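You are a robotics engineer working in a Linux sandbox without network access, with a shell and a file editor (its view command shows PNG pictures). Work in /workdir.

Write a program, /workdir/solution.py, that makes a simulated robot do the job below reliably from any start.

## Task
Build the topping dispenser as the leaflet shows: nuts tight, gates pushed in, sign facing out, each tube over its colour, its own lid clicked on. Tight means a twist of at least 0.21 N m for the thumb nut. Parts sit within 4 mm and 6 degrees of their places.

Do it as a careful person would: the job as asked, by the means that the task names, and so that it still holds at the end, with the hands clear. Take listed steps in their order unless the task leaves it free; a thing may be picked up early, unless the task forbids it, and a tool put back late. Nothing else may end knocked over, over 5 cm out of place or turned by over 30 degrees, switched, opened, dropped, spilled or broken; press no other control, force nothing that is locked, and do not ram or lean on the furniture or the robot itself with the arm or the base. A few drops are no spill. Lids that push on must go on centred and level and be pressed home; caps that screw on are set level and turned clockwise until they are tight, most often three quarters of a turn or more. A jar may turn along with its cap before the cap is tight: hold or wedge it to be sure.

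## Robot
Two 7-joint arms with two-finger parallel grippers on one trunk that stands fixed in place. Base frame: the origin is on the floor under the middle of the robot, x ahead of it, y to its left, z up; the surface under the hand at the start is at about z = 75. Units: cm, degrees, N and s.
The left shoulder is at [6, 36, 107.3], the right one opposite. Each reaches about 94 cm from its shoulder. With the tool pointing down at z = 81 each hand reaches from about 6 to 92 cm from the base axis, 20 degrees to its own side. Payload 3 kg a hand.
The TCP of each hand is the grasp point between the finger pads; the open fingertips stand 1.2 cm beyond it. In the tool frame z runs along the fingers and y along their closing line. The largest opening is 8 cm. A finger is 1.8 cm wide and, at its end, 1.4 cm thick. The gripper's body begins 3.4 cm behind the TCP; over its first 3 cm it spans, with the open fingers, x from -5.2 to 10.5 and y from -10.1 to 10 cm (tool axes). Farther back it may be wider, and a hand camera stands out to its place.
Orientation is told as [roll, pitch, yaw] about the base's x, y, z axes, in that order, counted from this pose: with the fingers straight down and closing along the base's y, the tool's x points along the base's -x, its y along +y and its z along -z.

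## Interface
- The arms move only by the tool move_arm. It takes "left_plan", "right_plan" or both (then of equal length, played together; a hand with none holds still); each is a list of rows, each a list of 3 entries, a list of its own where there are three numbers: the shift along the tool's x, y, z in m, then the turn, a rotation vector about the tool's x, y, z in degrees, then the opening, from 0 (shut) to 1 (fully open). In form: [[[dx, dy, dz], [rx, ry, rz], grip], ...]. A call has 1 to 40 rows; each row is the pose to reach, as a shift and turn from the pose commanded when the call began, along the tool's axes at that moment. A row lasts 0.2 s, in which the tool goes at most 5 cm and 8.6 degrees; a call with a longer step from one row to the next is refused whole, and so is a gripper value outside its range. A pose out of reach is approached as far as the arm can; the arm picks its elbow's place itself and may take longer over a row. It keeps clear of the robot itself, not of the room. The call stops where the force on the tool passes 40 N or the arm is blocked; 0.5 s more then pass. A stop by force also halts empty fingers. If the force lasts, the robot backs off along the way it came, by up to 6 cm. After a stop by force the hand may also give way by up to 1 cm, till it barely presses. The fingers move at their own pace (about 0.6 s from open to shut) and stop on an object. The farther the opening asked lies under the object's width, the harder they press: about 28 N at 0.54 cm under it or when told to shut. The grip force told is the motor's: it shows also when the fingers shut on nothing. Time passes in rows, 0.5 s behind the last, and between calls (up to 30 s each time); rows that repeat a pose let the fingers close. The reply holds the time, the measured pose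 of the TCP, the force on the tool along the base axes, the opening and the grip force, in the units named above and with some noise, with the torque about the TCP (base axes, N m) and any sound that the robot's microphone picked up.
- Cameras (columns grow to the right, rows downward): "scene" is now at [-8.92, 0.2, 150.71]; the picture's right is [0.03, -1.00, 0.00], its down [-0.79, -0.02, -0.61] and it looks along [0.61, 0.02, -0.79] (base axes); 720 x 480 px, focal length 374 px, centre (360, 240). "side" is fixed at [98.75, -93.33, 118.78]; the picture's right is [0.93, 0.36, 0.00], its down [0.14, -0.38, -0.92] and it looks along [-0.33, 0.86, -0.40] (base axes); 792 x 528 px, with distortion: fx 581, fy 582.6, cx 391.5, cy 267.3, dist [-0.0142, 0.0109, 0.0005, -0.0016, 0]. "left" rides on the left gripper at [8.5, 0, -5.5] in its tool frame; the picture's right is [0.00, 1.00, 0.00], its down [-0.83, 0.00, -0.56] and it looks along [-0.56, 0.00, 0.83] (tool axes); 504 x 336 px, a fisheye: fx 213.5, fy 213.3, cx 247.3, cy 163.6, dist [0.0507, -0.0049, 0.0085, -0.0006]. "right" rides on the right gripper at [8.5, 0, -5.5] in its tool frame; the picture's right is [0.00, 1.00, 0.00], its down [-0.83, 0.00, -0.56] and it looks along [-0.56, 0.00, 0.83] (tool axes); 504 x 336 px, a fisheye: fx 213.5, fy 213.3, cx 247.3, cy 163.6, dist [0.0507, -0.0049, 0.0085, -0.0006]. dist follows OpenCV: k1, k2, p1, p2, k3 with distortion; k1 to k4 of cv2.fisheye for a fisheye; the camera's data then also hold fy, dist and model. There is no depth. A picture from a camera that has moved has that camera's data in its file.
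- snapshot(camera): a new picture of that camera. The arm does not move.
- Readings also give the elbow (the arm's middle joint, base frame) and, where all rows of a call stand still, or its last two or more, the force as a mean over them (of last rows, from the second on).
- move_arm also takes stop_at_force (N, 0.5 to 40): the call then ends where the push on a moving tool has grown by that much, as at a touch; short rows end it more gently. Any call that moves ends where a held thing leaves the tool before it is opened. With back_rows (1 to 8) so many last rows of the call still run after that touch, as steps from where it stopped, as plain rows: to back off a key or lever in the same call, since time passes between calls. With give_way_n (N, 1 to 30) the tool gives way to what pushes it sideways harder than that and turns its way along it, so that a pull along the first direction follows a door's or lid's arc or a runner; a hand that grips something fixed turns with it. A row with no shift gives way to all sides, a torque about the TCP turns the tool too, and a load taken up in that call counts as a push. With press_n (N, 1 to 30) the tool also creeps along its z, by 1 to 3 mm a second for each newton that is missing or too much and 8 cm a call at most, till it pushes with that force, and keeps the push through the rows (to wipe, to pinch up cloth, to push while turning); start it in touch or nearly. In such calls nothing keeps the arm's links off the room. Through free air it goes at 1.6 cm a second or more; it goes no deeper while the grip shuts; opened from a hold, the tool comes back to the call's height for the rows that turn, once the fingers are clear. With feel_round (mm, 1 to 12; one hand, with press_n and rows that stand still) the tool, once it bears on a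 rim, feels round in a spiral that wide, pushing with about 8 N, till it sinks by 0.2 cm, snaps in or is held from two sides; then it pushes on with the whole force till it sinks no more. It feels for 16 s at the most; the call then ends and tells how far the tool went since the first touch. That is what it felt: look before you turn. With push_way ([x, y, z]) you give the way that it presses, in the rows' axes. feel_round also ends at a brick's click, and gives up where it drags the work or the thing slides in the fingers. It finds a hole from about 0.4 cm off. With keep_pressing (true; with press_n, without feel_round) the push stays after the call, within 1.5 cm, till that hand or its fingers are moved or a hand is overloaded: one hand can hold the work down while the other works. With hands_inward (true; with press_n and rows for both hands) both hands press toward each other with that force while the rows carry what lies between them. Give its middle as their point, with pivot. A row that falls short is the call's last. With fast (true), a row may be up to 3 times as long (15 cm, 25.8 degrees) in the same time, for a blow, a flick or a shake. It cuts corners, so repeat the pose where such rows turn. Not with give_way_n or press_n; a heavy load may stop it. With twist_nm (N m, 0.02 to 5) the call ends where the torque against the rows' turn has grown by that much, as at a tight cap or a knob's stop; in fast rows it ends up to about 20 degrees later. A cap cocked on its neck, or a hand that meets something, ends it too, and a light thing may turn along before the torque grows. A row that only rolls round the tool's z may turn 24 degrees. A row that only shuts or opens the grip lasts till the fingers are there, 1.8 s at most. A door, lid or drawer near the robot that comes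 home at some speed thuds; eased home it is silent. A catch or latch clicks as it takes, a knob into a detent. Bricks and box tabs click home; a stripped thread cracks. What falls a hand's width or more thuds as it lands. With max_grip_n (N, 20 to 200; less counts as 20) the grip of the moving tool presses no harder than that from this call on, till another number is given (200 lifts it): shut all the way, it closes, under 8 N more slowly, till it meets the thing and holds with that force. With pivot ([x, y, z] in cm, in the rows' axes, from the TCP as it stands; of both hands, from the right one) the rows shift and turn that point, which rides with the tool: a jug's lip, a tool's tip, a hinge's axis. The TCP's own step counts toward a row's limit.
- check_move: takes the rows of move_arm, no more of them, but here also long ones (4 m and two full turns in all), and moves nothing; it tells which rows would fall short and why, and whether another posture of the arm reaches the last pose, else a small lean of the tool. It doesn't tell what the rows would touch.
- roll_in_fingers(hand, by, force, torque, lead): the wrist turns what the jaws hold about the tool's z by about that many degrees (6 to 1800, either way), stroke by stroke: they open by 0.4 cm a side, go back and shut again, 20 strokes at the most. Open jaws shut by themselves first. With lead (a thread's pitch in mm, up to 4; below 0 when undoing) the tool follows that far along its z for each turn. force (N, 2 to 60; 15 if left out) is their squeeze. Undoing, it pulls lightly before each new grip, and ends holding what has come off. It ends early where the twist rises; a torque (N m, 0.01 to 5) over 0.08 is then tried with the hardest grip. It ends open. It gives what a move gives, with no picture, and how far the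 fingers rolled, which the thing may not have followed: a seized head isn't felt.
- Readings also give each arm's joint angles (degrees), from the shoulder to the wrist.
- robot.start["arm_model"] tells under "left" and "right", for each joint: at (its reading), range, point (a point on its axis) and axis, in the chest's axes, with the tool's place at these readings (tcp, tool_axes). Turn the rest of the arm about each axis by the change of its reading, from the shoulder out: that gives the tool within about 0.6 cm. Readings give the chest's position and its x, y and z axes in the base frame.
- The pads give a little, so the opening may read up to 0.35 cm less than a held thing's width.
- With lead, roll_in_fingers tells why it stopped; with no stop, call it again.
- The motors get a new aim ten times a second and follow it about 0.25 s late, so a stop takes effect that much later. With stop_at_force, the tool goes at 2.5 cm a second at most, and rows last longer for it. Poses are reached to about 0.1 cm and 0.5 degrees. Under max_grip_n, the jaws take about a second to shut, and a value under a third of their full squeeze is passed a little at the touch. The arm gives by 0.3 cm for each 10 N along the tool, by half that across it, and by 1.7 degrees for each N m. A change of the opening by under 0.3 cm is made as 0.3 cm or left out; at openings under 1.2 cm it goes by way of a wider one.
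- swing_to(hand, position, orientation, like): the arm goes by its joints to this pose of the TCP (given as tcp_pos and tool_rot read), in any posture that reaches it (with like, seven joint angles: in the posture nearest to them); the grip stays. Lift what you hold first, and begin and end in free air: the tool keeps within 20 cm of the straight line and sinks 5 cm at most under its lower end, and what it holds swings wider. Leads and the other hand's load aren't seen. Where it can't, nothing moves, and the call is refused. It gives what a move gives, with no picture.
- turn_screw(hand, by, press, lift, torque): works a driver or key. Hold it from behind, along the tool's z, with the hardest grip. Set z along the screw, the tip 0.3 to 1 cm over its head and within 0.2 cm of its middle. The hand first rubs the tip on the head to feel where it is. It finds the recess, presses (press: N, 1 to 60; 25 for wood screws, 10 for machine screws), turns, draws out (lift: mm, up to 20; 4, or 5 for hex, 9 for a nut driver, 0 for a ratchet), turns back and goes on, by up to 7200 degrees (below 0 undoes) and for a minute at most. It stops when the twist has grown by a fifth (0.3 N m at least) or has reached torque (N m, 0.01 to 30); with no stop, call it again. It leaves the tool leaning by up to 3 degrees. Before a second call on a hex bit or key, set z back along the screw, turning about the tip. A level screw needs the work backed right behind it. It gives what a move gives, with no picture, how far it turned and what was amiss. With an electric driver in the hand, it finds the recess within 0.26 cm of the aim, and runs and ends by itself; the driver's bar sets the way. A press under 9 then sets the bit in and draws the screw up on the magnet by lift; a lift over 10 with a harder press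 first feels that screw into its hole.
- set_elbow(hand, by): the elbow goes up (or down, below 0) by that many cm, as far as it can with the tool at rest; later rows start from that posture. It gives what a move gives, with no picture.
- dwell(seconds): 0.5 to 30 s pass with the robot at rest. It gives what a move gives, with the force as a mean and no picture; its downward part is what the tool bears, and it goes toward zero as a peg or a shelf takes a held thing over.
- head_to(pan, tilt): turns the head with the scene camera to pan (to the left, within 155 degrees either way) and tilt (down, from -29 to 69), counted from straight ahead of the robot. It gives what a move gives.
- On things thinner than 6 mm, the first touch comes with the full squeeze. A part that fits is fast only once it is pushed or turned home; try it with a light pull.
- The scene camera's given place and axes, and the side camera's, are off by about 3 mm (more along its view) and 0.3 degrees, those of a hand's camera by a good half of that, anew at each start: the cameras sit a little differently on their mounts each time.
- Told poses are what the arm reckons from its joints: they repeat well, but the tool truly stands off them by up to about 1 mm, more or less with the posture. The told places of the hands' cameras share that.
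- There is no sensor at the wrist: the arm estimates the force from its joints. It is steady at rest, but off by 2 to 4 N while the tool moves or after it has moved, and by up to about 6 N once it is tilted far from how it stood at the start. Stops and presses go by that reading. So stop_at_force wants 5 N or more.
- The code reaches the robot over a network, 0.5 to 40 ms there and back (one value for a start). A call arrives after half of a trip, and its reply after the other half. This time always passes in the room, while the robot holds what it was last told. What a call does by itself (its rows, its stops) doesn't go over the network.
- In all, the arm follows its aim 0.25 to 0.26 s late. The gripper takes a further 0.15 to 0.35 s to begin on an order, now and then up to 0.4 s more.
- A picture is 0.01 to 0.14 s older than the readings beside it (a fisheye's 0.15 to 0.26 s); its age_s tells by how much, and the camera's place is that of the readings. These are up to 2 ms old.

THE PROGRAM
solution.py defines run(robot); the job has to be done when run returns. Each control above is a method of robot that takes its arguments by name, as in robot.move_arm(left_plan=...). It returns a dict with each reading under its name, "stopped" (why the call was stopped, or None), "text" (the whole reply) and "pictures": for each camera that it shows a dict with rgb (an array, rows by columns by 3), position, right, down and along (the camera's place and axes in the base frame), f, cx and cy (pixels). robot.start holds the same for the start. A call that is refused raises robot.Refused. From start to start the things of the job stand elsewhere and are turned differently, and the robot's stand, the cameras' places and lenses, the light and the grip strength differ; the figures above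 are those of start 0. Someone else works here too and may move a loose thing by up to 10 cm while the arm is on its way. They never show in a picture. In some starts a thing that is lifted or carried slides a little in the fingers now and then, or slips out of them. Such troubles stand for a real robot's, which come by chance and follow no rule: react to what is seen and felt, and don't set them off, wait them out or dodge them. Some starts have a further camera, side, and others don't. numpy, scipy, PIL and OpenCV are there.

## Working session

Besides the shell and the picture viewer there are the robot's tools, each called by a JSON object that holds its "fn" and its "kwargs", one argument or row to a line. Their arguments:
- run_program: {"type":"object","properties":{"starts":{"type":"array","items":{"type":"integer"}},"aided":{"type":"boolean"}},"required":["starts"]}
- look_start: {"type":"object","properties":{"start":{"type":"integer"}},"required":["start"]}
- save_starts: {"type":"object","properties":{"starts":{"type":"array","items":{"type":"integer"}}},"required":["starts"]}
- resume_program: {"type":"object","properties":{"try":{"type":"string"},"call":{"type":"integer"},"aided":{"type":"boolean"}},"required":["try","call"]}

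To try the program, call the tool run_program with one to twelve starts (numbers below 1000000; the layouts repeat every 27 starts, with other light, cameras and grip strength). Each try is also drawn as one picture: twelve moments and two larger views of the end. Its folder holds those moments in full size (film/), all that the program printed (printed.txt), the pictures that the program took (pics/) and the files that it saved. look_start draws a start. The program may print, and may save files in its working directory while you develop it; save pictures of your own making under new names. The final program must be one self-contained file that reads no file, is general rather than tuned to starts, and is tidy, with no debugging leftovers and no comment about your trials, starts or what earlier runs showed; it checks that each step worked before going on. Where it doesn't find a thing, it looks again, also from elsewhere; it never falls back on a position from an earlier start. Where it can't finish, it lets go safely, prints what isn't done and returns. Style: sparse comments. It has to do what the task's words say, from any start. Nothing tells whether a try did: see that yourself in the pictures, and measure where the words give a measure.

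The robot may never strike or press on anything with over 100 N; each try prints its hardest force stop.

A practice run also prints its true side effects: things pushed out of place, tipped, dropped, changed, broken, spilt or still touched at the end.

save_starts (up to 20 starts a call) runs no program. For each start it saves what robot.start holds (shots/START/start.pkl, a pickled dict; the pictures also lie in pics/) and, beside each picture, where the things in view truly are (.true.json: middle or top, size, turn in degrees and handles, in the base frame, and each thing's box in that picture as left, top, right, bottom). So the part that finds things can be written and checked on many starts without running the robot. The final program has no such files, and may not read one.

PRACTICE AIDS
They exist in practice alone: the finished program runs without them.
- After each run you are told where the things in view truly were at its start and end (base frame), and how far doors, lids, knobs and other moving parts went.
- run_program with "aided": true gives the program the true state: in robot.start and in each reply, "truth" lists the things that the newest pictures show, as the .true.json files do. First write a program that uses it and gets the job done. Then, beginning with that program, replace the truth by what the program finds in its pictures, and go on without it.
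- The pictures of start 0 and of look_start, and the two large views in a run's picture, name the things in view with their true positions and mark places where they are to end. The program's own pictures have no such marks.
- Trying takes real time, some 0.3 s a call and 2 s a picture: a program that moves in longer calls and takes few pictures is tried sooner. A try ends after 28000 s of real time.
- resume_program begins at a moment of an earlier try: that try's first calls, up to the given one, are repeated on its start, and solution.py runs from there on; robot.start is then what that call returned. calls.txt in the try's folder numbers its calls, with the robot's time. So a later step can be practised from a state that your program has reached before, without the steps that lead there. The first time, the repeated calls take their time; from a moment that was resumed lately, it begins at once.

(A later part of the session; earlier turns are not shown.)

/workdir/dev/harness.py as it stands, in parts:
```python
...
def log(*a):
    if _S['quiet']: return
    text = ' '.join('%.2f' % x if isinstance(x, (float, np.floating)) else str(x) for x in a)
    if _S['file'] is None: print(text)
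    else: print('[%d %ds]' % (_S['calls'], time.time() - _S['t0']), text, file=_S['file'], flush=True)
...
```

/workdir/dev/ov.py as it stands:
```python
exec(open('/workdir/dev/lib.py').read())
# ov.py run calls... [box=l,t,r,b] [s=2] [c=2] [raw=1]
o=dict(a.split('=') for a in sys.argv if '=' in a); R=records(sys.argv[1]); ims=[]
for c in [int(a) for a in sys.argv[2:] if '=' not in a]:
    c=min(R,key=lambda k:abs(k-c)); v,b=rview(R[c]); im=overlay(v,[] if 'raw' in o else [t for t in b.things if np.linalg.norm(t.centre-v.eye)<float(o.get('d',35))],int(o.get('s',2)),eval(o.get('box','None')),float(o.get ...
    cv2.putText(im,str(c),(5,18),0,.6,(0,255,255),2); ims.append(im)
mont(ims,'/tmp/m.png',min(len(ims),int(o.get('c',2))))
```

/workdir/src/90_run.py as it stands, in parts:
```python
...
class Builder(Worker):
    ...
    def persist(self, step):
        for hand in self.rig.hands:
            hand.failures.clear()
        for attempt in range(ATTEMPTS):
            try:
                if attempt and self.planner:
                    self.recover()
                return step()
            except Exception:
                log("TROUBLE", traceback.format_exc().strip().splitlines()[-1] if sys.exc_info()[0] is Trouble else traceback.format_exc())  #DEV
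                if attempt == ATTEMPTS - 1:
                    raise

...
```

{"fn": "run_program", "kwargs": {
  "starts": [110,111,112,113,114,115,116,117,118,119,120,121]
}}

```text
start 110: the program ran to its end; ended at 2090 s after 963 calls; force stops 0; side effects: none; picture: runs/037_start110/film.png
truly, at the start (base frame, cm): dispenser stand middle [69.0, -0.2, 80.9], turned 87.0 degrees; crumb tray middle [91.9, -23.5, 75.8], turned 122.0 degrees; dispenser bridge middle [57.5, 3.0, 75.8], turned 90.0 degrees; topping sign middle [74.3, -29.6, 76.9], turned 62.0 degrees; topping cup middle [58.5, -41.4, 76.6], turned -127.0 degrees; valve body middle [75.5, 23.3, 77.4], turned -170.0 degrees; slide gate middle [80.5, 26.9, 76.3], turned -102.0 degrees; chocolate chip tube middle [43.2, 51.5, 79.6], turned -75.0 degrees; topping cup middle [81.9, 6.3, 76.6], turned -176.0 degrees; valve body middle [46.3, 43.5, 77.7], turned 92.0 degrees; slide gate middle [86.4, 50.5, 76.3], turned -169.0 degrees; sprinkle tube middle [89.7, 35.0, 79.6], turned -22.0 degrees; topping cup middle [43.3, -32.5, 76.6], turned 101.0 degrees; valve body middle [74.6, 35.5, 77.7], turned -105.0 degrees; slide gate middle [84.1, 20.2, 76.3], turned -64.0 degrees; pistachio tube middle [55.9, 54.1, 79.6], turned 82.0 degrees
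truly, at the end (base frame, cm): dispenser stand middle [64.7, 0.1, 80.9], turned 91.0 degrees; crumb tray middle [64.0, 0.1, 77.4], turned 91.0 degrees; dispenser bridge middle [63.9, 0.1, 85.2], turned -89.0 degrees; topping sign middle [69.6, 0.2, 77.9], turned 91.0 degrees; topping cup middle [64.1, -7.6, 78.6], turned -66.0 degrees; valve body middle [63.9, 7.7, 86.1], turned 91.0 degrees; slide gate middle [64.7, 0.1, 87.4], turned 91.0 degrees; chocolate chip tube middle [64.0, -7.6, 92.1], turned -148.0 degrees; topping cup middle [64.0, 7.7, 78.6], turned -116.0 degrees; valve body middle [64.0, -7.5, 86.1], turned 91.0 degrees; slide gate middle [64.5, 7.7, 87.4], turned 91.0 degrees; sprinkle tube middle [63.9, 0.1, 92.1], turned -51.0 degrees; topping cup middle [63.9, 0.1, 78.6], turned 132.0 degrees; valve body middle [64.0, 0.1, 86.1], turned -89.0 degrees; slide gate middle [64.7, -7.5, 87.4], turned 91.0 degrees; pistachio tube middle [63.9, 7.6, 92.1], turned -65.0 degrees

start 111: the program ran to its end; ended at 1846 s after 865 calls; force stops 0; side effects: none; picture: runs/037_start111/film.png
truly, at the start (base frame, cm): dispenser stand middle [75.0, 7.7, 80.9], turned 48.0 degrees; crumb tray middle [74.5, -24.9, 75.8], turned -96.0 degrees; dispenser bridge middle [50.1, 8.4, 75.8], turned 83.0 degrees; topping sign middle [61.9, -24.5, 76.9], turned 108.0 degrees; topping cup middle [49.5, -38.6, 76.6], turned 88.0 degrees; valve body middle [58.0, 31.2, 78.3], turned 90.0 degrees; slide gate middle [69.5, 36.8, 76.3], turned 116.0 degrees; chocolate chip tube middle [46.1, 54.4, 79.6], turned -83.0 degrees; topping cup middle [33.9, -19.1, 76.6], turned 21.0 degrees; valve body middle [39.2, 39.1, 77.7], turned 153.0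 degrees; slide gate middle [39.5, 46.6, 76.3], turned -66.0 degrees; sprinkle tube middle [58.2, 58.4, 79.6], turned 71.0 degrees; topping cup middle [43.4, -22.4, 76.6], turned -149.0 degrees; valve body middle [83.0, 40.6, 77.7], turned -113.0 degrees; slide gate middle [72.3, 56.2, 76.3], turned -27.0 degrees; pistachio tube middle [68.2, 46.9, 79.6], turned -106.0 degrees
truly, at the end (base frame, cm): dispenser stand middle [63.5, 8.4, 80.9], turned 81.0 degrees; crumb tray middle [62.8, 8.5, 77.4], turned -99.0 degrees; dispenser bridge middle [62.8, 8.5, 85.2], turned 81.0 degrees; topping sign middle [68.3, 7.6, 77.9], turned 81.0 degrees; topping cup middle [61.6, 1.0, 78.6], turned 125.0 degrees; valve body middle [62.8, 8.5, 86.1], turned 81.0 degrees; slide gate middle [62.3, 0.9, 87.4], turned 81.0 degrees; chocolate chip tube middle [61.6, 1.0, 92.1], turned -153.0 degrees; topping cup middle [64.0, 16.2, 78.6], turned -125.0 degrees; valve body middle [64.0, 15.9, 86.1], turned -99.0 degrees; slide gate middle [63.5, 8.4, 87.4], turned 81.0 degrees; sprinkle tube middle [62.9, 8.5, 92.1], turned -88.0 degrees; topping cup middle [62.9, 8.6, 78.6], turned -128.0 degrees; valve body middle [61.6, 1.0, 86.1], turned 81.0 degrees; slide gate middle [64.7, 15.8, 87.4], turned 81.0 degrees; pistachio tube middle [64.0, 16.0, 92.1], turned 170.0 degrees

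start 112: the program ran to its end; ended at 2860 s after 1322 calls; force stops 2, the hardest at 47 N; side effects: none; picture: runs/037_start112/film.png
truly, at the start (base frame, cm): dispenser stand middle [67.5, -17.6, 80.9], turned -97.0 degrees; crumb tray middle [53.1, 24.1, 75.8], turned 11.0 degrees; dispenser bridge middle [80.7, -17.8, 75.8], turned -92.0 degrees; topping sign middle [68.5, 9.9, 76.9], turned -94.0 degrees; topping cup middle [70.3, 26.9, 76.6], turned -10.0 degrees; valve body middle [70.3, -39.3, 78.3], turned -92.0 degrees; slide gate middle [46.3, -20.0, 76.3], turned 97.0 degrees; chocolate chip tube middle [63.4, -66.2, 79.6], turned 19.0 degrees; topping cup middle [42.8, 0.6, 76.6], turned -96.0 degrees; valve body middle [74.7, -70.0, 77.7], turned 34.0 degrees; slide gate middle [39.5, -24.4, 76.3], turned -6.0 degrees; sprinkle tube middle [78.3, -39.5, 80.3], turned -92.0 degrees; topping cup middle [76.4, 19.0, 76.6], turned 176.0 degrees; valve body middle [39.9, -40.7, 77.7], turned 21.0 degrees; slide gate middle [44.2, -32.6, 76.3], turned 4.0 degrees; pistachio tube middle [90.6, -57.5, 79.6], turned -17.0 degrees
truly, at the end (base frame, cm): dispenser stand middle [48.8, -5.4, 80.9], turned 103.0 degrees; crumb tray middle [48.1, -5.6, 77.4], turned -77.0 degrees; dispenser bridge middle [48.1, -5.6, 85.2], turned -77.0 degrees; topping sign middle [54.4, -3.8, 77.9], turned 104.0 degrees; topping cup middle [49.8, -12.9, 78.6], turned 139.0 degrees; valve body middle [48.1, -5.6, 86.1], turned -76.0 degrees; slide gate middle [47.0, 2.0, 87.4], turned 104.0 degrees; chocolate chip tube middle [49.8, -13.0, 92.1], turned 94.0 degrees; topping cup middle [46.5, 1.9, 78.6], turned -98.0 degrees; valve body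 middle [46.4, 1.8, 86.1], turned 104.0 degrees; slide gate middle [53.7, -11.9, 87.3], turned 108.0 degrees; sprinkle tube middle [48.1, -5.6, 92.1], turned -8.0 degrees; topping cup middle [48.1, -5.6, 78.6], turned 174.0 degrees; valve body middle [49.8, -13.0, 86.1], turned 104.0 degrees; slide gate middle [48.8, -5.4, 87.4], turned 104.0 degrees; pistachio tube middle [46.4, 1.8, 92.1], turned 161.0 degrees

start 113: the program ran to its end; ended at 1253 s after 492 calls; force stops 1, the hardest at 40 N; side effects: none; picture: runs/037_start113/film.png
truly, at the start (base frame, cm): dispenser stand middle [84.1, -10.3, 80.9], turned -9.0 degrees; crumb tray middle [77.3, -33.6, 75.8], turned -61.0 degrees; dispenser bridge middle [49.3, 3.8, 75.8], turned 87.0 degrees; topping sign middle [61.6, -29.2, 76.9], turned 110.0 degrees; topping cup middle [34.2, -35.7, 76.6], turned 26.0 degrees; valve body middle [70.9, 9.4, 77.7], turned -178.0 degrees; slide gate middle [63.1, 15.9, 76.3], turned -81.0 degrees; chocolate chip tube middle [72.6, 29.6, 79.6], turned 26.0 degrees; topping cup middle [55.8, -43.9, 76.6], turned 150.0 degrees; valve body middle [71.2, 41.8, 77.7], turned 8.0 degrees; slide gate middle [80.7, 32.4, 76.3], turned -6.0 degrees; sprinkle tube middle [50.0, 26.2, 80.3], turned 90.0 degrees; topping cup middle [61.9, 6.7, 76.6], turned -176.0 degrees; valve body middle [40.8, 34.5, 77.7], turned -163.0 degrees; slide gate middle [46.3, 51.6, 76.3], turned 82.0 degrees; pistachio tube middle [62.3, 55.0, 77.5], turned 167.0 degrees
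truly, at the end (base frame, cm): dispenser stand middle [61.4, 4.3, 80.9], turned 84.0 degrees; crumb tray middle [60.7, 4.4, 77.4], turned 84.0 degrees; dispenser bridge middle [60.8, 4.4, 85.2], turned -96.0 degrees; topping sign middle [61.6, -29.2, 76.9], turned 110.0 degrees; topping cup middle [60.7, 4.5, 78.6], turned 54.0 degrees; valve body middle [59.6, -3.9, 87.8], turned 74.0 degrees; slide gate middle [75.1, 54.0, 76.3], turned 0.0 degrees; chocolate chip tube middle [72.6, 29.6, 79.6], turned 26.0 degrees; topping cup middle [59.9, -3.1, 78.6], turned -110.0 degrees; valve body middle [71.2, 41.8, 77.7], turned 8.0 degrees; slide gate middle [80.7, 32.4, 76.3], turned -6.0 degrees; sprinkle tube middle [50.0, 26.2, 80.3], turned 90.0 degrees; topping cup middle [61.4, 11.9, 78.6], turned -107.0 degrees; valve body middle [40.8, 34.5, 77.7], turned -163.0 degrees; slide gate middle [46.3, 51.6, 76.3], turned 82.0 degrees; pistachio tube middle [62.3, 55.0, 77.5], turned 167.0 degrees
Stopped, because there is no place to put the valve body down. Not done: valve body, valve body, valve body, slide gate, slide gate, slide gate, tube, tube, tube, brown lid, pink lid, green lid, sign, putting the sign's holder back.

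start 114: the program ran to its end; ended at 1841 s after 863 calls; force stops 0; side effects: none; picture: runs/037_start114/film.png
truly, at the start (base frame, cm): dispenser stand middle [67.0, 7.9, 80.9], turned 92.0 degrees; crumb tray middle [70.8, -25.0, 75.8], turned 90.0 degrees; dispenser bridge middle [49.9, 1.9, 75.8], turned 80.0 degrees; topping sign middle [62.4, -25.7, 76.9], turned 95.0 degrees; topping cup middle [39.6, -21.6, 76.6], turned 85.0 degrees; valve body middle [68.3, 35.4, 77.7], turned -171.0 degrees; slide gate middle [39.9, 42.2, 76.3], turned 134.0 degrees; chocolate chip tube middle [57.3, 54.4, 79.6], turned 79.0 degrees; topping cup middle [54.5, -26.3, 76.6], turned 148.0 degrees; valve body middle [67.8, 48.8, 77.7], turned -82.0 degrees; slide gate middle [76.7, 43.2, 76.3], turned 97.0 degrees; sprinkle tube middle [48.9, 29.8, 80.3], turned 88.0 degrees; topping cup middle [79.8, -7.6, 76.6], turned -154.0 degrees; valve body middle [46.4, 55.1, 77.7], turned 67.0 degrees; slide gate middle [82.2, 50.8, 76.3], turned -99.0 degrees; pistachio tube middle [73.4, 56.8, 79.6], turned -131.0 degrees
truly, at the end (base frame, cm): dispenser stand middle [63.3, 8.0, 80.9], turned 79.0 degrees; crumb tray middle [62.6, 8.1, 77.4], turned 79.0 degrees; dispenser bridge middle [62.6, 8.2, 85.2], turned 79.0 degrees; topping sign middle [68.1, 7.0, 77.9], turned 79.0 degrees; topping cup middle [64.1, 15.5, 78.6], turned -2.0 degrees; valve body middle [61.1, 0.7, 86.1], turned 79.0 degrees; slide gate middle [61.7, 0.6, 87.4], turned 79.0 degrees; chocolate chip tube middle [61.1, 0.7, 92.1], turned 38.0 degrees; topping cup middle [61.2, 0.6, 78.6], turned -178.0 degrees; valve body middle [62.5, 8.2, 86.1], turned -102.0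 degrees; slide gate middle [63.1, 8.0, 87.4], turned 78.0 degrees; sprinkle tube middle [62.5, 8.2, 92.1], turned 32.0 degrees; topping cup middle [62.7, 8.1, 78.6], turned -150.0 degrees; valve body middle [64.0, 15.7, 86.1], turned 79.0 degrees; slide gate middle [64.7, 15.5, 87.4], turned 80.0 degrees; pistachio tube middle [64.0, 15.7, 92.1], turned 82.0 degrees

start 115: the program ran to its end; ended at 2320 s after 1051 calls; force stops 0; side effects: none; picture: runs/037_start115/film.png
truly, at the start (base frame, cm): dispenser stand middle [63.2, -21.1, 80.9], turned -88.0 degrees; crumb tray middle [45.5, 2.2, 75.8], turned -118.0 degrees; dispenser bridge middle [75.3, -22.7, 75.8], turned -90.0 degrees; topping sign middle [64.5, 8.5, 76.9], turned -85.0 degrees; topping cup middle [53.0, 20.5, 76.6], turned -110.0 degrees; valve body middle [65.5, -46.0, 78.3], turned -89.0 degrees; slide gate middle [51.8, -75.4, 76.3], turned -88.0 degrees; chocolate chip tube middle [87.8, -58.8, 79.6], turned -13.0 degrees; topping cup middle [74.8, 0.9, 76.6], turned 148.0 degrees; valve body middle [55.6, -48.2, 77.7], turned -25.0 degrees; slide gate middle [51.2, -29.2, 76.3], turned -111.0 degrees; sprinkle tube middle [44.5, -47.9, 79.6], turned 83.0 degrees; topping cup middle [50.1, -16.0, 76.6], turned 103.0 degrees; valve body middle [86.9, -70.6, 77.7], turned 108.0 degrees; slide gate middle [47.1, -59.1, 76.3], turned -142.0 degrees; pistachio tube middle [68.6, -75.4, 79.6], turned -40.0 degrees
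truly, at the end (base frame, cm): dispenser stand middle [45.4, 6.0, 80.9], turned 110.0 degrees; crumb tray middle [44.7, 5.8, 77.4], turned -70.0 degrees; dispenser bridge middle [44.7, 5.8, 85.2], turned -70.0 degrees; topping sign middle [64.5, 8.5, 76.9], turned -85.0 degrees; topping cup middle [44.7, 5.8, 78.6], turned -106.0 degrees; valve body middle [44.8, 5.8, 86.1], turned 110.0 degrees; slide gate middle [45.4, 6.0, 87.4], turned 110.0 degrees; chocolate chip tube middle [47.4, -1.4, 92.1], turned 81.0 degrees; topping cup middle [42.1, 12.9, 78.6], turned 138.0 degrees; valve body middle [47.4, -1.4, 86.1], turned -70.0 degrees; slide gate middle [42.8, 13.2, 87.4], turned 109.0 degrees; sprinkle tube middle [44.9, 5.8, 92.1], turned -176.0 degrees; topping cup middle [47.3, -1.3, 78.6], turned 143.0 degrees; valve body middle [42.1, 13.0, 86.1], turned 109.0 degrees; slide gate middle [48.0, -1.2, 87.4], turned 110.0 degrees; pistachio tube middle [42.1, 13.0, 92.1], turned 39.0 degrees
Stopped, because there is no way to take the green lid. Not done: green lid, sign, putting the sign's holder back.

start 116: the program ran to its end; ended at 656 s after 329 calls; force stops 0; side effects: none; picture: runs/037_start116/film.png
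truly, at the start (base frame, cm): dispenser stand middle [63.2, 6.8, 80.9], turned 91.0 degrees; crumb tray middle [86.3, -23.5, 75.8], turned -89.0 degrees; dispenser bridge middle [49.7, 7.7, 75.8], turned 86.0 degrees; topping sign middle [59.6, -21.3, 76.9], turned 62.0 degrees; topping cup middle [46.6, -40.7, 76.6], turned 25.0 degrees; valve body middle [33.5, 46.9, 77.7], turned 122.0 degrees; slide gate middle [86.5, 3.2, 76.3], turned -117.0 degrees; chocolate chip tube middle [72.2, 41.6, 79.6], turned -63.0 degrees; topping cup middle [76.8, -2.0, 76.6], turned -151.0 degrees; valve body middle [82.9, 54.4, 77.7], turned -89.0 degrees; slide gate middle [81.0, 19.0, 76.3], turned 103.0 degrees; sprinkle tube middle [53.6, 33.3, 80.3], turned 89.0 degrees; topping cup middle [33.8, -13.4, 76.6], turned 115.0 degrees; valve body middle [44.8, 42.5, 77.7], turned 157.0 degrees; slide gate middle [86.6, 34.5, 76.3], turned 148.0 degrees; pistachio tube middle [70.0, 52.0, 79.6], turned 166.0 degrees
truly, at the end (base frame, cm): dispenser stand middle [61.7, 6.5, 80.9], turned 90.0 degrees; crumb tray middle [61.1, 6.5, 77.4], turned -90.0 degrees; dispenser bridge middle [48.4, 12.0, 75.8], turned 87.0 degrees; topping sign middle [59.6, -21.3, 76.9], turned 62.0 degrees; topping cup middle [61.0, -1.1, 78.6], turned 70.0 degrees; valve body middle [33.5, 46.9, 77.7], turned 122.0 degrees; slide gate middle [86.5, 3.2, 76.3], turned -117.0 degrees; chocolate chip tube middle [72.2, 41.6, 79.6], turned -63.0 degrees; topping cup middle [61.1, 6.6, 78.6], turned -152.0 degrees; valve body middle [82.9, 54.4, 77.7], turned -89.0 degrees; slide gate middle [81.0, 19.0, 76.3], turned 103.0 degrees; sprinkle tube middle [53.6, 33.3, 80.3], turned 89.0 degrees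; topping cup middle [61.1, 14.1, 78.6], turned 9.0 degrees; valve body middle [44.8, 42.5, 77.7], turned 157.0 degrees; slide gate middle [86.6, 34.5, 76.3], turned 148.0 degrees; pistachio tube middle [70.0, 52.0, 79.6], turned 166.0 degrees
Stopped, because the bridge wasn't gripped well. Not done: bridge, thumb nut, thumb nut, valve body, valve body, valve body, slide gate, slide gate, slide gate, tube, tube, tube, brown lid, pink lid, green lid, sign, putting the sign's holder back.

start 117: the program ran to its end; ended at 2104 s after 1004 calls; force stops 0; side effects: none; picture: runs/037_start117/film.png
truly, at the start (base frame, cm): dispenser stand middle [57.2, -19.0, 80.9], turned -91.0 degrees; crumb tray middle [45.4, 5.3, 75.8], turned 165.0 degrees; dispenser bridge middle [70.9, -24.1, 75.8], turned -93.0 degrees; topping sign middle [65.4, 6.9, 76.9], turned -89.0 degrees; topping cup middle [69.7, 22.7, 76.6], turned -87.0 degrees; valve body middle [40.7, -55.5, 77.7], turned -177.0 degrees; slide gate middle [54.7, -52.9, 76.3], turned -80.0 degrees; chocolate chip tube middle [52.3, -75.6, 79.6], turned -169.0 degrees; topping cup middle [75.7, 30.1, 76.6], turned 176.0 degrees; valve body middle [62.4, -76.7, 77.7], turned 157.0 degrees; slide gate middle [39.4, -33.7, 76.3], turned -113.0 degrees; sprinkle tube middle [75.0, -46.2, 80.3], turned -90.0 degrees; topping cup middle [43.0, -17.5, 76.6], turned -82.0 degrees; valve body middle [52.7, -41.5, 77.7], turned 96.0 degrees; slide gate middle [47.8, -62.9, 76.3], turned 153.0 degrees; pistachio tube middle [73.5, -72.5, 79.6], turned -97.0 degrees
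truly, at the end (base frame, cm): dispenser stand middle [43.8, 15.1, 80.9], turned 100.0 degrees; crumb tray middle [43.0, 15.0, 77.4], turned -80.0 degrees; dispenser bridge middle [43.0, 15.0, 85.2], turned -80.0 degrees; topping sign middle [48.6, 16.0, 77.9], turned 100.0 degrees; topping cup middle [44.4, 7.4, 78.6], turned -17.0 degrees; valve body middle [43.1, 15.0, 86.1], turned -79.0 degrees; slide gate middle [42.4, 22.6, 87.4], turned 100.0 degrees; chocolate chip tube middle [44.4, 7.5, 92.1], turned -25.0 degrees; topping cup middle [43.1, 15.0, 78.6], turned 156.0 degrees; valve body middle [41.7, 22.5, 86.1], turned -80.0 degrees; slide gate middle [43.7, 15.1, 87.4], turned 101.0 degrees; sprinkle tube middle [43.1, 15.0, 92.1], turned 32.0 degrees; topping cup middle [41.6, 22.5, 78.6], turned -27.0 degrees; valve body middle [44.4, 7.5, 86.1], turned -81.0 degrees; slide gate middle [45.1, 7.6, 87.4], turned 99.0 degrees; pistachio tube middle [41.7, 22.6, 92.1], turned -11.0 degrees

start 118: the program ran to its end; ended at 1900 s after 917 calls; force stops 0; side effects: none; picture: runs/037_start118/film.png
truly, at the start (base frame, cm): dispenser stand middle [63.2, 7.4, 80.9], turned 80.0 degrees; crumb tray middle [82.8, -14.1, 75.8], turned -119.0 degrees; dispenser bridge middle [50.0, 8.4, 75.8], turned 90.0 degrees; topping sign middle [65.3, -22.8, 76.9], turned 98.0 degrees; topping cup middle [59.7, -37.4, 76.6], turned -138.0 degrees; valve body middle [72.6, 47.6, 77.7], turned -49.0 degrees; slide gate middle [80.0, 28.8, 76.3], turned -125.0 degrees; chocolate chip tube middle [49.7, 60.7, 79.6], turned 16.0 degrees; topping cup middle [55.2, -18.7, 76.6], turned 55.0 degrees; valve body middle [57.8, 57.2, 77.7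], turned 177.0 degrees; slide gate middle [37.8, 46.6, 76.3], turned -149.0 degrees; sprinkle tube middle [50.0, 31.2, 80.3], turned 90.0 degrees; topping cup middle [52.5, -27.6, 76.6], turned 173.0 degrees; valve body middle [65.1, 48.1, 77.7], turned -3.0 degrees; slide gate middle [82.9, 15.4, 76.3], turned 87.0 degrees; pistachio tube middle [69.7, 33.9, 79.6], turned -69.0 degrees
truly, at the end (base frame, cm): dispenser stand middle [63.1, 7.4, 80.9], turned 80.0 degrees; crumb tray middle [62.5, 7.6, 77.4], turned -100.0 degrees; dispenser bridge middle [62.5, 7.5, 85.2], turned 80.0 degrees; topping sign middle [68.0, 6.6, 77.9], turned 80.0 degrees; topping cup middle [61.3, 0.2, 78.6], turned -87.0 degrees; valve body middle [62.5, 7.5, 86.1], turned -100.0 degrees; slide gate middle [64.4, 14.8, 87.4], turned 80.0 degrees; chocolate chip tube middle [61.3, 0.0, 92.1], turned -113.0 degrees; topping cup middle [62.6, 7.6, 78.6], turned 60.0 degrees; valve body middle [63.7, 15.0, 86.1], turned 80.0 degrees; slide gate middle [61.9, -0.1, 87.4], turned 80.0 degrees; sprinkle tube middle [62.6, 7.4, 92.1], turned 80.0 degrees; topping cup middle [63.9, 15.0, 78.6], turned 107.0 degrees; valve body middle [61.3, 0.0, 86.1], turned -100.0 degrees; slide gate middle [63.2, 7.3, 87.4], turned 80.0 degrees; pistachio tube middle [63.7, 15.0, 92.1], turned -154.0 degrees

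start 119: the program ran to its end; ended at 1817 s after 867 calls; force stops 0; side effects: none; picture: runs/037_start119/film.png
truly, at the start (base frame, cm): dispenser stand middle [66.9, 4.6, 80.9], turned 88.0 degrees; crumb tray middle [88.7, -33.6, 75.8], turned -77.0 degrees; dispenser bridge middle [55.0, 3.4, 75.8], turned 90.0 degrees; topping sign middle [68.0, -28.4, 76.9], turned 117.0 degrees; topping cup middle [41.6, -19.3, 76.6], turned 3.0 degrees; valve body middle [79.2, 3.2, 77.7], turned -28.0 degrees; slide gate middle [87.6, 25.7, 76.3], turned 73.0 degrees; chocolate chip tube middle [57.0, 42.5, 80.3], turned 86.0 degrees; topping cup middle [56.2, -37.1, 76.6], turned -31.0 degrees; valve body middle [83.4, 37.9, 77.7], turned -18.0 degrees; slide gate middle [80.8, 51.2, 76.3], turned 153.0 degrees; sprinkle tube middle [56.0, 26.1, 80.3], turned 86.0 degrees; topping cup middle [65.1, -16.3, 76.6], turned 90.0 degrees; valve body middle [72.8, 56.1, 77.7], turned 142.0 degrees; slide gate middle [49.0, 47.7, 76.3], turned -174.0 degrees; pistachio tube middle [42.2, 38.2, 79.6], turned 130.0 degrees
truly, at the end (base frame, cm): dispenser stand middle [63.3, 4.7, 80.9], turned 90.0 degrees; crumb tray middle [62.6, 4.7, 77.4], turned 90.0 degrees; dispenser bridge middle [62.6, 4.7, 85.2], turned 90.0 degrees; topping sign middle [68.2, 4.7, 77.9], turned 90.0 degrees; topping cup middle [62.7, 12.3, 78.6], turned 4.0 degrees; valve body middle [62.6, 4.8, 86.1], turned -90.0 degrees; slide gate middle [63.3, 12.3, 87.4], turned 90.0 degrees; chocolate chip tube middle [62.6, -2.9, 92.1], turned 56.0 degrees; topping cup middle [62.7, -2.8, 78.6], turned 29.0 degrees; valve body middle [62.6, -2.8, 86.1], turned -90.0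 degrees; slide gate middle [63.3, 4.7, 87.4], turned 90.0 degrees; sprinkle tube middle [62.6, 4.8, 92.1], turned 71.0 degrees; topping cup middle [62.5, 4.7, 78.6], turned 45.0 degrees; valve body middle [62.7, 12.3, 86.1], turned 90.0 degrees; slide gate middle [63.3, -2.8, 87.4], turned 90.0 degrees; pistachio tube middle [62.7, 12.3, 92.1], turned -140.0 degrees

start 120: the program ran to its end; ended at 1949 s after 905 calls; force stops 0; side effects: none; picture: runs/037_start120/film.png
truly, at the start (base frame, cm): dispenser stand middle [65.2, 8.4, 80.9], turned 90.0 degrees; crumb tray middle [79.7, -28.6, 75.8], turned -117.0 degrees; dispenser bridge middle [53.2, 10.0, 75.8], turned 89.0 degrees; topping sign middle [56.0, -20.7, 76.9], turned 85.0 degrees; topping cup middle [77.3, -10.1, 76.6], turned 22.0 degrees; valve body middle [50.4, 56.3, 77.4], turned 12.0 degrees; slide gate middle [78.9, 24.0, 76.3], turned 32.0 degrees; chocolate chip tube middle [77.9, 60.4, 79.6], turned -55.0 degrees; topping cup middle [45.9, -27.7, 76.6], turned -70.0 degrees; valve body middle [31.6, 51.0, 77.7], turned -108.0 degrees; slide gate middle [79.3, 48.8, 76.3], turned -89.0 degrees; sprinkle tube middle [36.7, 41.0, 79.6], turned 115.0 degrees; topping cup middle [30.8, -17.5, 76.6], turned 22.0 degrees; valve body middle [76.5, 10.7, 77.7], turned 20.0 degrees; slide gate middle [66.4, 46.5, 76.3], turned 168.0 degrees; pistachio tube middle [50.0, 39.4, 80.3], turned 90.0 degrees
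truly, at the end (base frame, cm): dispenser stand middle [62.7, 8.1, 80.9], turned 81.0 degrees; crumb tray middle [62.1, 8.3, 77.4], turned -99.0 degrees; dispenser bridge middle [62.1, 8.2, 85.2], turned -99.0 degrees; topping sign middle [67.6, 7.3, 77.9], turned 81.0 degrees; topping cup middle [60.9, 0.8, 78.6], turned 58.0 degrees; valve body middle [63.2, 15.8, 86.1], turned -99.0 degrees; slide gate middle [63.9, 15.7, 87.4], turned 81.0 degrees; chocolate chip tube middle [61.0, 0.7, 92.1], turned 176.0 degrees; topping cup middle [62.3, 8.4, 78.6], turned -64.0 degrees; valve body middle [62.1, 8.2, 86.1], turned -99.0 degrees; slide gate middle [62.8, 8.0, 87.4], turned 81.0 degrees; sprinkle tube middle [62.2, 8.2, 92.1], turned -149.0 degrees; topping cup middle [63.4, 15.8, 78.6], turned -168.0 degrees; valve body middle [60.9, 0.7, 86.1], turned 81.0 degrees; slide gate middle [61.6, 0.6, 87.4], turned 81.0 degrees; pistachio tube middle [63.2, 15.8, 92.1], turned 20.0 degrees

start 121: the program ran to its end; ended at 1989 s after 968 calls; force stops 0; side effects: none; picture: runs/037_start121/film.png
truly, at the start (base frame, cm): dispenser stand middle [73.8, 18.2, 80.9], turned -178.0 degrees; crumb tray middle [70.4, -24.4, 75.8], turned 97.0 degrees; dispenser bridge middle [61.3, 3.3, 75.8], turned -179.0 degrees; topping sign middle [60.2, -23.0, 76.9], turned 87.0 degrees; topping cup middle [51.8, -39.8, 76.6], turned 66.0 degrees; valve body middle [67.2, 42.4, 77.7], turned 8.0 degrees; slide gate middle [48.6, 23.8, 76.3], turned -68.0 degrees; chocolate chip tube middle [63.6, 29.9, 79.6], turned 81.0 degrees; topping cup middle [44.8, -20.5, 76.6], turned 30.0 degrees; valve body middle [78.7, 59.2, 77.7], turned 21.0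 degrees; slide gate middle [48.5, 60.0, 76.3], turned 48.0 degrees; sprinkle tube middle [50.0, 31.2, 80.3], turned 90.0 degrees; topping cup middle [82.2, -9.3, 76.6], turned -13.0 degrees; valve body middle [37.7, 48.3, 77.7], turned -28.0 degrees; slide gate middle [70.1, 49.7, 76.3], turned 99.0 degrees; pistachio tube middle [80.4, 44.7, 79.6], turned 176.0 degrees
truly, at the end (base frame, cm): dispenser stand middle [59.7, 3.9, 80.9], turned 96.0 degrees; crumb tray middle [58.9, 3.9, 77.4], turned 96.0 degrees; dispenser bridge middle [58.9, 3.8, 85.2], turned -84.0 degrees; topping sign middle [64.5, 4.5, 77.9], turned 96.0 degrees; topping cup middle [59.8, -3.7, 78.6], turned 114.0 degrees; valve body middle [59.7, -3.7, 86.1], turned -84.0 degrees; slide gate middle [59.6, 3.9, 87.4], turned 95.0 degrees; chocolate chip tube middle [59.7, -3.6, 92.1], turned 41.0 degrees; topping cup middle [58.8, 3.9, 78.6], turned 81.0 degrees; valve body middle [58.1, 11.4, 86.1], turned -83.0 degrees; slide gate middle [60.4, -3.6, 87.4], turned 96.0 degrees; sprinkle tube middle [59.0, 3.8, 92.1], turned 34.0 degrees; topping cup middle [58.2, 11.5, 78.6], turned 23.0 degrees; valve body middle [58.9, 3.8, 86.1], turned -84.0 degrees; slide gate middle [58.8, 11.5, 87.4], turned 97.0 degrees; pistachio tube middle [58.2, 11.5, 92.1], turned 123.0 degrees
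```

```bash
cd /workdir; cp solution.py /workdir/dev/solution_037.py; ls runs/037_start110 | grep -v "state_\|jpg_" | tr '\n' ' '; grep -v " ok " /tmp/dryall.txt; wc -l < /tmp/dryall.txt; for d in runs/037_*; do echo "$d $(grep -c snap $d/log.txt) $(tail -1 $d/log.txt)"; grep -E "TROUBLE|STEP" $d/log.txt | grep -B1 TROUBLE | grep -v '^--' | sed 's/TROUBLE Trouble://; s/ [0-9]*s\]/]/' | cut -c1-70 | tr '\n' ' '; echo; done
```

```text
calls.txt film film.png log.txt pics printed.txt solution.py views.pkl 25 FAIL 21 sign: the left hand has no free way [fit_sign clamp_sign travel] calls 604 rows 3883 291s 1:bridge 1:holder 1:cup 1:body t22/36 s34/66 12:gate 13:gate 14:gate 21:holder <21:t hand has no free way> <21:t hand has no free way> <21:t hand has no free w
27
runs/037_start110 6 [963 3522s] end; cpu 201.62
[352] STEP 9 valve body [361] TROUBLE <run_path>.Trouble: there is no way to take the valve bo [479] STEP 12 slide gate [510] TROUBLE <run_path>.Trouble: the slide gate has slipped 
runs/037_start111 6 [865 3106s] end; cpu 171.62

runs/037_start112 6 [1322 5026s] end; cpu 304.57
[36] STEP 1 stand [126] TROUBLE <run_path>.Trouble: a move was stopped: stopped in row 1 [150] TROUBLE <run_path>.Trouble: a move was stopped: stopped in row 1 [176] TROUBLE <run_path>.Trouble: a move was stopped: stopped in row 1 [202] TROUBLE <run_path>.Trouble: a move was stopped: stopped in row 1 [640] STEP 13 slide gate [650] TROUBLE <run_path>.Trouble: a move was stopped: stopped in row 2 [738] STEP 14 slide gate [754] TROUBLE <run_path>.Trouble: the left hand has no free way [1042] STEP 21 sign [1211] TROUBLE <run_path>.Trouble: the sign isn't in its clips 
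runs/037_start113 0 [492 1697s] end; cpu 165.70
[34] STEP 1 stand [115] TROUBLE <run_path>.Trouble: the valve body has slipped [470] STEP 9 valve body [488] TROUBLE <run_path>.Trouble: a move was stopped: stopped in row 1 [488] TROUBLE <run_path>.Trouble: there is no place to put the valve b [488] TROUBLE <run_path>.Trouble: there is no place to put the valve b [488] TROUBLE <run_path>.Trouble: there is no place to put the valve b [488] TROUBLE <run_path>.Trouble: there is no place to put the valve b [488] TROUBLE <run_path>.Trouble: there is no place to put the valve b 
runs/037_start114 6 [863 3096s] end; cpu 190.80

runs/037_start115 4 [1051 3619s] end; cpu 293.98
[36] STEP 1 stand [50] TROUBLE <run_path>.Trouble: the crumb tray has slipped [79] TROUBLE <run_path>.Trouble: the crumb tray has slipped [191] TROUBLE <run_path>.Trouble: the thumb nut has slipped [219] TROUBLE <run_path>.Trouble: the thumb nut has slipped [979] STEP 20 green lid [992] TROUBLE <run_path>.Trouble: the green lid wasn't gripped well [1011] TROUBLE <run_path>.Trouble: there is no way to take the green l [1021] TROUBLE <run_path>.Trouble: there is no way to take the green l [1032] TROUBLE <run_path>.Trouble: there is no way to take the green l [1041] TROUBLE <run_path>.Trouble: there is no way to take the green l [1050] TROUBLE <run_path>.Trouble: there is no way to take the green l 
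runs/037_start116 0 [329 900s] end; cpu 114.71
[191] STEP 6 bridge [204] TROUBLE <run_path>.Trouble: the fingers met something over the b [231] TROUBLE <run_path>.Trouble: the bridge wasn't gripped well [255] TROUBLE <run_path>.Trouble: the bridge wasn't gripped well [278] TROUBLE <run_path>.Trouble: the bridge wasn't gripped well [302] TROUBLE <run_path>.Trouble: the bridge wasn't gripped well [328] TROUBLE <run_path>.Trouble: the bridge wasn't gripped well 
runs/037_start117 6 [1004 3453s] end; cpu 228.43
[36] STEP 1 stand [46] TROUBLE <run_path>.Trouble: the crumb tray wasn't gripped well 
runs/037_start118 6 [917 3196s] end; cpu 169.08
[35] STEP 2 crumb tray [47] TROUBLE <run_path>.Trouble: the crumb tray has slipped [86] TROUBLE <run_path>.Trouble: the crumb tray has slipped 
runs/037_start119 6 [867 3190s] end; cpu 154.88

runs/037_start120 6 [905 3248s] end; cpu 180.84
[621] STEP 15 tube [621] TROUBLE <run_path>.Trouble: the right hand has no free way [625] TROUBLE <run_path>.Trouble: the right hand has no free way 
runs/037_start121 6 [968 3333s] end; cpu 182.04
[510] STEP 12 slide gate [542] TROUBLE <run_path>.Trouble: the slide gate has slipped 
```

```bash
cd /workdir && sed -i 's/traceback.format_exc().strip().splitlines()\[-1\] if/sys.exc_info()[1] if/' src/90_run.py; cat > dev/lg.sh <<'E'
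#!/bin/bash
# lg.sh RUN from to [exclude-regex]
awk -F'[][ ]' -v a=$2 -v b=$3 '$2>=a && $2<=b' /workdir/runs/$1/log.txt | grep -vE "${4:-zzzz}" | sed -E "s/ [0-9]+s\]/]/; s/Grip\(centre=//; s/, yaws=.*slant=\([^)]*\)\)//; s/<run_path>.Trouble: //; s/move_arm //; s/stop_at_force/stop/; s/ T \[[^]]*\]//; s/  +/ /g; s/np.float64//g; s/array//g; s/'//g" | grep -vE "max_grip_n: [0-9]+\} .*gap [0-9.]+ *(all [0-9]+ rows|$)|elbow" | cut -c1-${W:-170}
E
chmod +x dev/lg.sh; dev/lg.sh 037_start116 191 260 "refit (cup|tube|thumb|valve|slide|.* lid)"; grep "refit bridge" runs/037_start116/log.txt | head -3
```

```text
[191] seated [0.01 0.12 0.01 0.98 0.07 0. ] 0.69
[191] STEP 6 bridge
[191] take bridge (49.68 7.73 75.00|86.6 t0.0) left (0, 0, 2.6), width=5.54 lean 10 3.64
[195] {max_grip_n: 200} left [49.46, 7.76, 88.21] F [2.4, -0.6, -0.5] gap 8.00 left joints allow a turn about the tools z of: [270.0, -90.0]
[196] refit bridge (48.04 8.18 75.00|86.7 t0.0) [-1.64 0.45 0. 0. 0. 0.15] 0.35
[196] take bridge (48.04 8.18 75.00|86.7 t0.0) left (0, 0, 2.7), width=5.54 lean 15 4.68
[199] refit bridge (48.07 8.82 75.00|86.7 t0.0) [ 0.03 0.65 0. 0. 0. -0.04] 0.40
[201] refit bridge (48.12 8.87 75.00|86.6 t0.0) [ 0.05 0.04 0. 0. 0. -0.02] 0.44
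[202] {max_grip_n: 200} left [48.16, 8.89, 80.16] F [1.6, -1.7, 0.0] gap 6.20 left joints allow a turn about the tools z of: [270.0, -130.0]
[204] {stop: 6} left [48.12, 8.88, 78.0] F [0.9, 0.2, 0.7] gap 6.20 left joints allow a turn about the tools z of: [270.0, -130.0] | stopped in row 3 (left hand): the for
[204] TROUBLE the fingers met something over the bridge
[205] {max_grip_n: 200} left [48.11, 8.87, 78.01] F [0.9, 0.1, 0.6] gap 6.20 left joints allow a turn about the tools z of: [270.0, -130.0]
[207] {max_grip_n: 200} right [46.16, -37.21, 111.95] F [-1.3, 1.0, 1.9] gap 6.02 right joints allow a turn about the tools z of: [180.0, -260.0]
[212] {max_grip_n: 200} left [61.68, 6.55, 94.9] F [1.0, -0.3, -0.6] gap 8.00 left joints allow a turn about the tools z of: [240.0, -120.0]
[218] refit stand (61.69 6.51 75.00|90.1 t0.0) [ 0.02 -0.01 0. 0. 0. 0. ] 0.52
[218] take bridge (48.12 8.87 75.00|86.6 t0.0) right (0, 0, 2.7), width=5.54 lean 15 5.55
[220] swing_to {hand: left, position: [46.0, 50.0, 112.0], orientation: [0, 0, 0], like: [-19.28, -23.68, 0.0, 135.38, -0.0, 68.3, -19.28]} left [46.03, 50.02, 111.96] F 
[222] {max_grip_n: 200} right [48.05, 8.89, 88.49] F [1.0, 1.2, 1.4] gap 8.00 right joints allow a turn about the tools z of: [80.0, -290.0]
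[223] refit bridge (48.06 8.80 75.00|86.7 t0.0) [-0.06 -0.07 0. 0. 0. 0.07] 0.43
[225] refit bridge (48.10 8.75 75.00|86.7 t0.0) [ 0.04 -0.05 0. 0. 0. -0.04] 0.45
[226] {max_grip_n: 200} right [48.06, 8.84, 80.14] F [-0.9, 0.1, 1.9] gap 6.20 right joints allow a turn about the tools z of: [100.0, -290.0]
[228] {stop: 6} right [48.14, 8.76, 77.91] F [-0.7, -0.9, 2.4] gap 6.20 right joints allow a turn about the tools z of: [100.0, -290.0] | stopped in row 3 (right hand): t
[230] {max_grip_n: 200} right [48.12, 8.75, 77.92] F [-0.8, -0.6, 5.0] gap 0.00 right joints allow a turn about the tools z of: [100.0, -290.0]
[230] gripped 0.00 29.7 [-0.8 -0.6 5. ] [ 0.02 -0. 0.22 0.1 0.09 -0.19]
[231] {max_grip_n: 200} right [48.11, 8.76, 77.96] F [-0.7, 0.2, 1.4] gap 6.20 right joints allow a turn about the tools z of: [100.0, -290.0]
[231] TROUBLE the bridge wasnt gripped well
[232] {max_grip_n: 200} right [48.11, 8.76, 77.95] F [-0.6, 0.1, 1.6] gap 6.20 right joints allow a turn about the tools z of: [100.0, -290.0]
[241] refit stand (61.68 6.53 75.00|90.1 t0.0) [-0.01 0.02 0. 0. 0. -0.06] 0.49
[241] take bridge (48.10 8.75 75.00|86.7 t0.0) right (0, 0, 2.7), width=5.54 lean 15 5.57
[243] swing_to {hand: left, position: [46.0, 50.0, 112.0], orientation: [0, 0, 0], like: [-19.28, -23.68, 0.0, 135.38, -0.0, 68.3, -19.28]} left [45.96, 50.02, 111.97] F 
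[245] {max_grip_n: 200} right [47.95, 8.87, 88.51] F [-1.1, 1.1, 2.1] gap 8.00 right joints allow a turn about the tools z of: [80.0, -290.0]
[246] refit bridge (48.14 8.01 75.00|86.6 t0.0) [ 0.04 -0.75 0. 0. 0. -0.03] 0.36
[248] refit bridge (48.14 8.05 75.00|86.7 t0.0) [0. 0.05 0. 0. 0. 0.06] 0.43
[249] {max_grip_n: 200} right [48.13, 8.0, 80.2] F [-0.9, 0.2, 2.0] gap 6.20 right joints allow a turn about the tools z of: [100.0, -290.0]
[251] {stop: 6} right [48.07, 8.06, 77.63] F [-0.6, 0.4, 1.3] gap 6.20 right joints allow a turn about the tools z of: [100.0, -290.0]
[254] {max_grip_n: 200} right [48.13, 8.05, 77.68] F [-0.7, 1.9, 1.9] gap 2.59 right joints allow a turn about the tools z of: [100.0, -290.0]
[254] gripped 2.59 38.1 [-0.7 1.9 1.9] [-0.01 -0. -0.02 0.11 0.29 -0.41]
[255] {max_grip_n: 200} right [48.13, 8.05, 77.68] F [-0.7, 1.8, 2.0] gap 6.19 right joints allow a turn about the tools z of: [100.0, -290.0]
[255] TROUBLE the bridge wasnt gripped well
[256] {max_grip_n: 200} right [48.13, 8.05, 77.68] F [-0.9, 1.7, 2.0] gap 6.19 right joints allow a turn about the tools z of: [100.0, -290.0]
[34 143s]   refit bridge (49.71 7.67 75.00|86.6 t0.0) [ 0.11 -0.05  0.    0.    0.    0.07] 0.57
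[196 659s]   refit bridge (48.04 8.18 75.00|86.7 t0.0) [-1.64  0.45  0.    0.    0.    0.15] 0.35
[199 671s]   refit bridge (48.07 8.82 75.00|86.7 t0.0) [ 0.03  0.65  0.    0.    0.   -0.04] 0.40
```

```bash
cd /workdir && sed -i 's#s/np.float64//g;#s/np.float64//g; s/(left|right) joints allow[^|]*\\|? ?//g;#' dev/lg.sh && python dev/ov.py 037_start116 196 199 s=2 c=2 box=40,0,460,260 g=0.9
```

```text
(no output)
```

View /tmp/m.png

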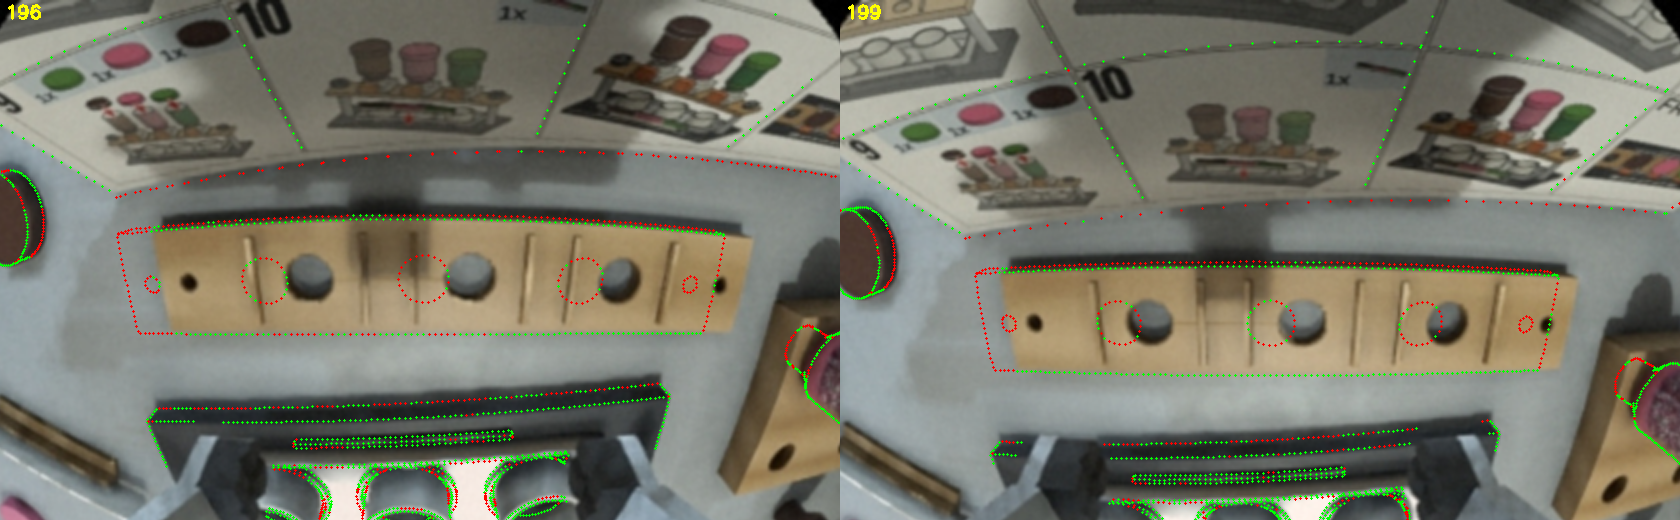

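```bash
cd /workdir && W=230 dev/lg.sh 037_start113 470 492 "refit (cup|tube|thumb|slide|.* lid)"; dev/lg.sh 037_start113 100 135 "refit (cup|tube|thumb|slide|.* lid)" | tail -12; python dev/ov.py 037_start113 474 476 484 486 s=2 c=2 box=100,60,400,290 g=0.9
```

```text
[470] touched 0.07
[470] STEP 9 valve body
[470] take valve body (48.01 8.97 75.00|176.5 t0.0) left (0, 0, 3.7), width=5.0 lean 15 -0.94
[473] refit valve body (48.02 8.98 75.00|176.6 t0.0) [0.01 0.01 0. 0. 0. 0.07] 0.68
[475] refit valve body (48.03 8.98 75.00|176.5 t0.0) [ 0.01 0. 0. 0. 0. -0.07] 0.68
[478] {stop: 6} left [48.03, 8.96, 78.68] F [1.0, 0.2, 1.8] gap 6.60 
[480] gripped 5.00 20.3 [-0.1 0.4 -0.1] [ 0.01 -0.01 -0.02 0.02 0.4 0.01]
[484] hold [-0.32 -0.03] 0.20 gap 4.05
[484] refit bridge (60.69 4.33 84.40|83.9 t0.0) [-0.04 0.03 0. 0. 0. -0.03] 0.62
[486] hold [-0. -0.01] 0.32 gap 4.05
[486] refit bridge (60.71 4.36 84.40|83.9 t0.0) [0.02 0.03 0. 0. 0. 0. ] 0.62
[488] {} left [60.06, -3.54, 90.97] F [-2.6, 1.6, 3.1] gap 4.01 stops so far: 1, the hardest at 40 N | stopped in row 1 (left hand): the force on the tool passed its limit at 40 N (the readings are from after the stop); the comman
[488] TROUBLE a move was stopped: stopped in row 1 (left hand): the force on the tool passed its limit at 40 N (the readings are from after the stop); the commanded pose is now the measured one
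[488] TROUBLE there is no place to put the valve body down
[488] TROUBLE there is no place to put the valve body down
[488] TROUBLE there is no place to put the valve body down
[488] TROUBLE there is no place to put the valve body down
[488] TROUBLE there is no place to put the valve body down
[489] {stop: 6} left [59.95, -3.58, 90.94] F [-1.9, 0.3, 1.6] gap 4.01 stops so far: 1, the hardest at 40 N | stopped in row 3 (left hand): the force on the tool changed by as much as was asked; the commanded pose now lies on the 
[490] {max_grip_n: 200} left [60.01, -3.58, 90.94] F [-2.6, 0.2, 1.3] gap 5.24 stops so far: 1, the hardest at 40 N
[492] end; cpu 165.70
[101] take valve body (70.74 9.29 75.00|2.2 t0.0) left (0, 0, 5.72), width=4.1 lean 0 4.50
[104] refit valve body (70.82 9.36 75.00|2.4 t0.0) [0.08 0.06 0. 0. 0. 0.15] 0.71
[106] refit valve body (70.82 9.34 75.00|2.4 t0.0) [ 0. -0.02 0. 0. 0. 0.04] 0.64
[109] {stop: 6} left [70.79, 9.39, 80.67] F [-0.1, 0.6, 1.4] gap 5.71 
[111] gripped 4.01 19.4 [-2.2 1.2 1.4] [ 0.01 0.05 0. -0.14 -0.17 -0.03]
[114] hold [-0.02 0.01] 0.68 gap 4.01
[115] {stop: 6} left [48.01, 9.01, 81.83] F [-1.7, 0.7, 3.2] gap 3.09 stopped in row 6 (left hand): the held thing left the tool; the commanded pose is now the measured o
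[115] TROUBLE the valve body has slipped
[121] swing_to {hand: left, position: [46.0, 47.0, 112.0], orientation: [0, 0, 0], like: [-15.39, -25.29, 0.0, 136.76, -0.0, 68.53, -15.39]} left [46.05, 47.0, 112.02] F 
[128] refit stand (84.09 -10.30 75.00|-8.6 t0.0) [ 0.07 -0.01 0. 0. 0. 0.07] 0.62
```

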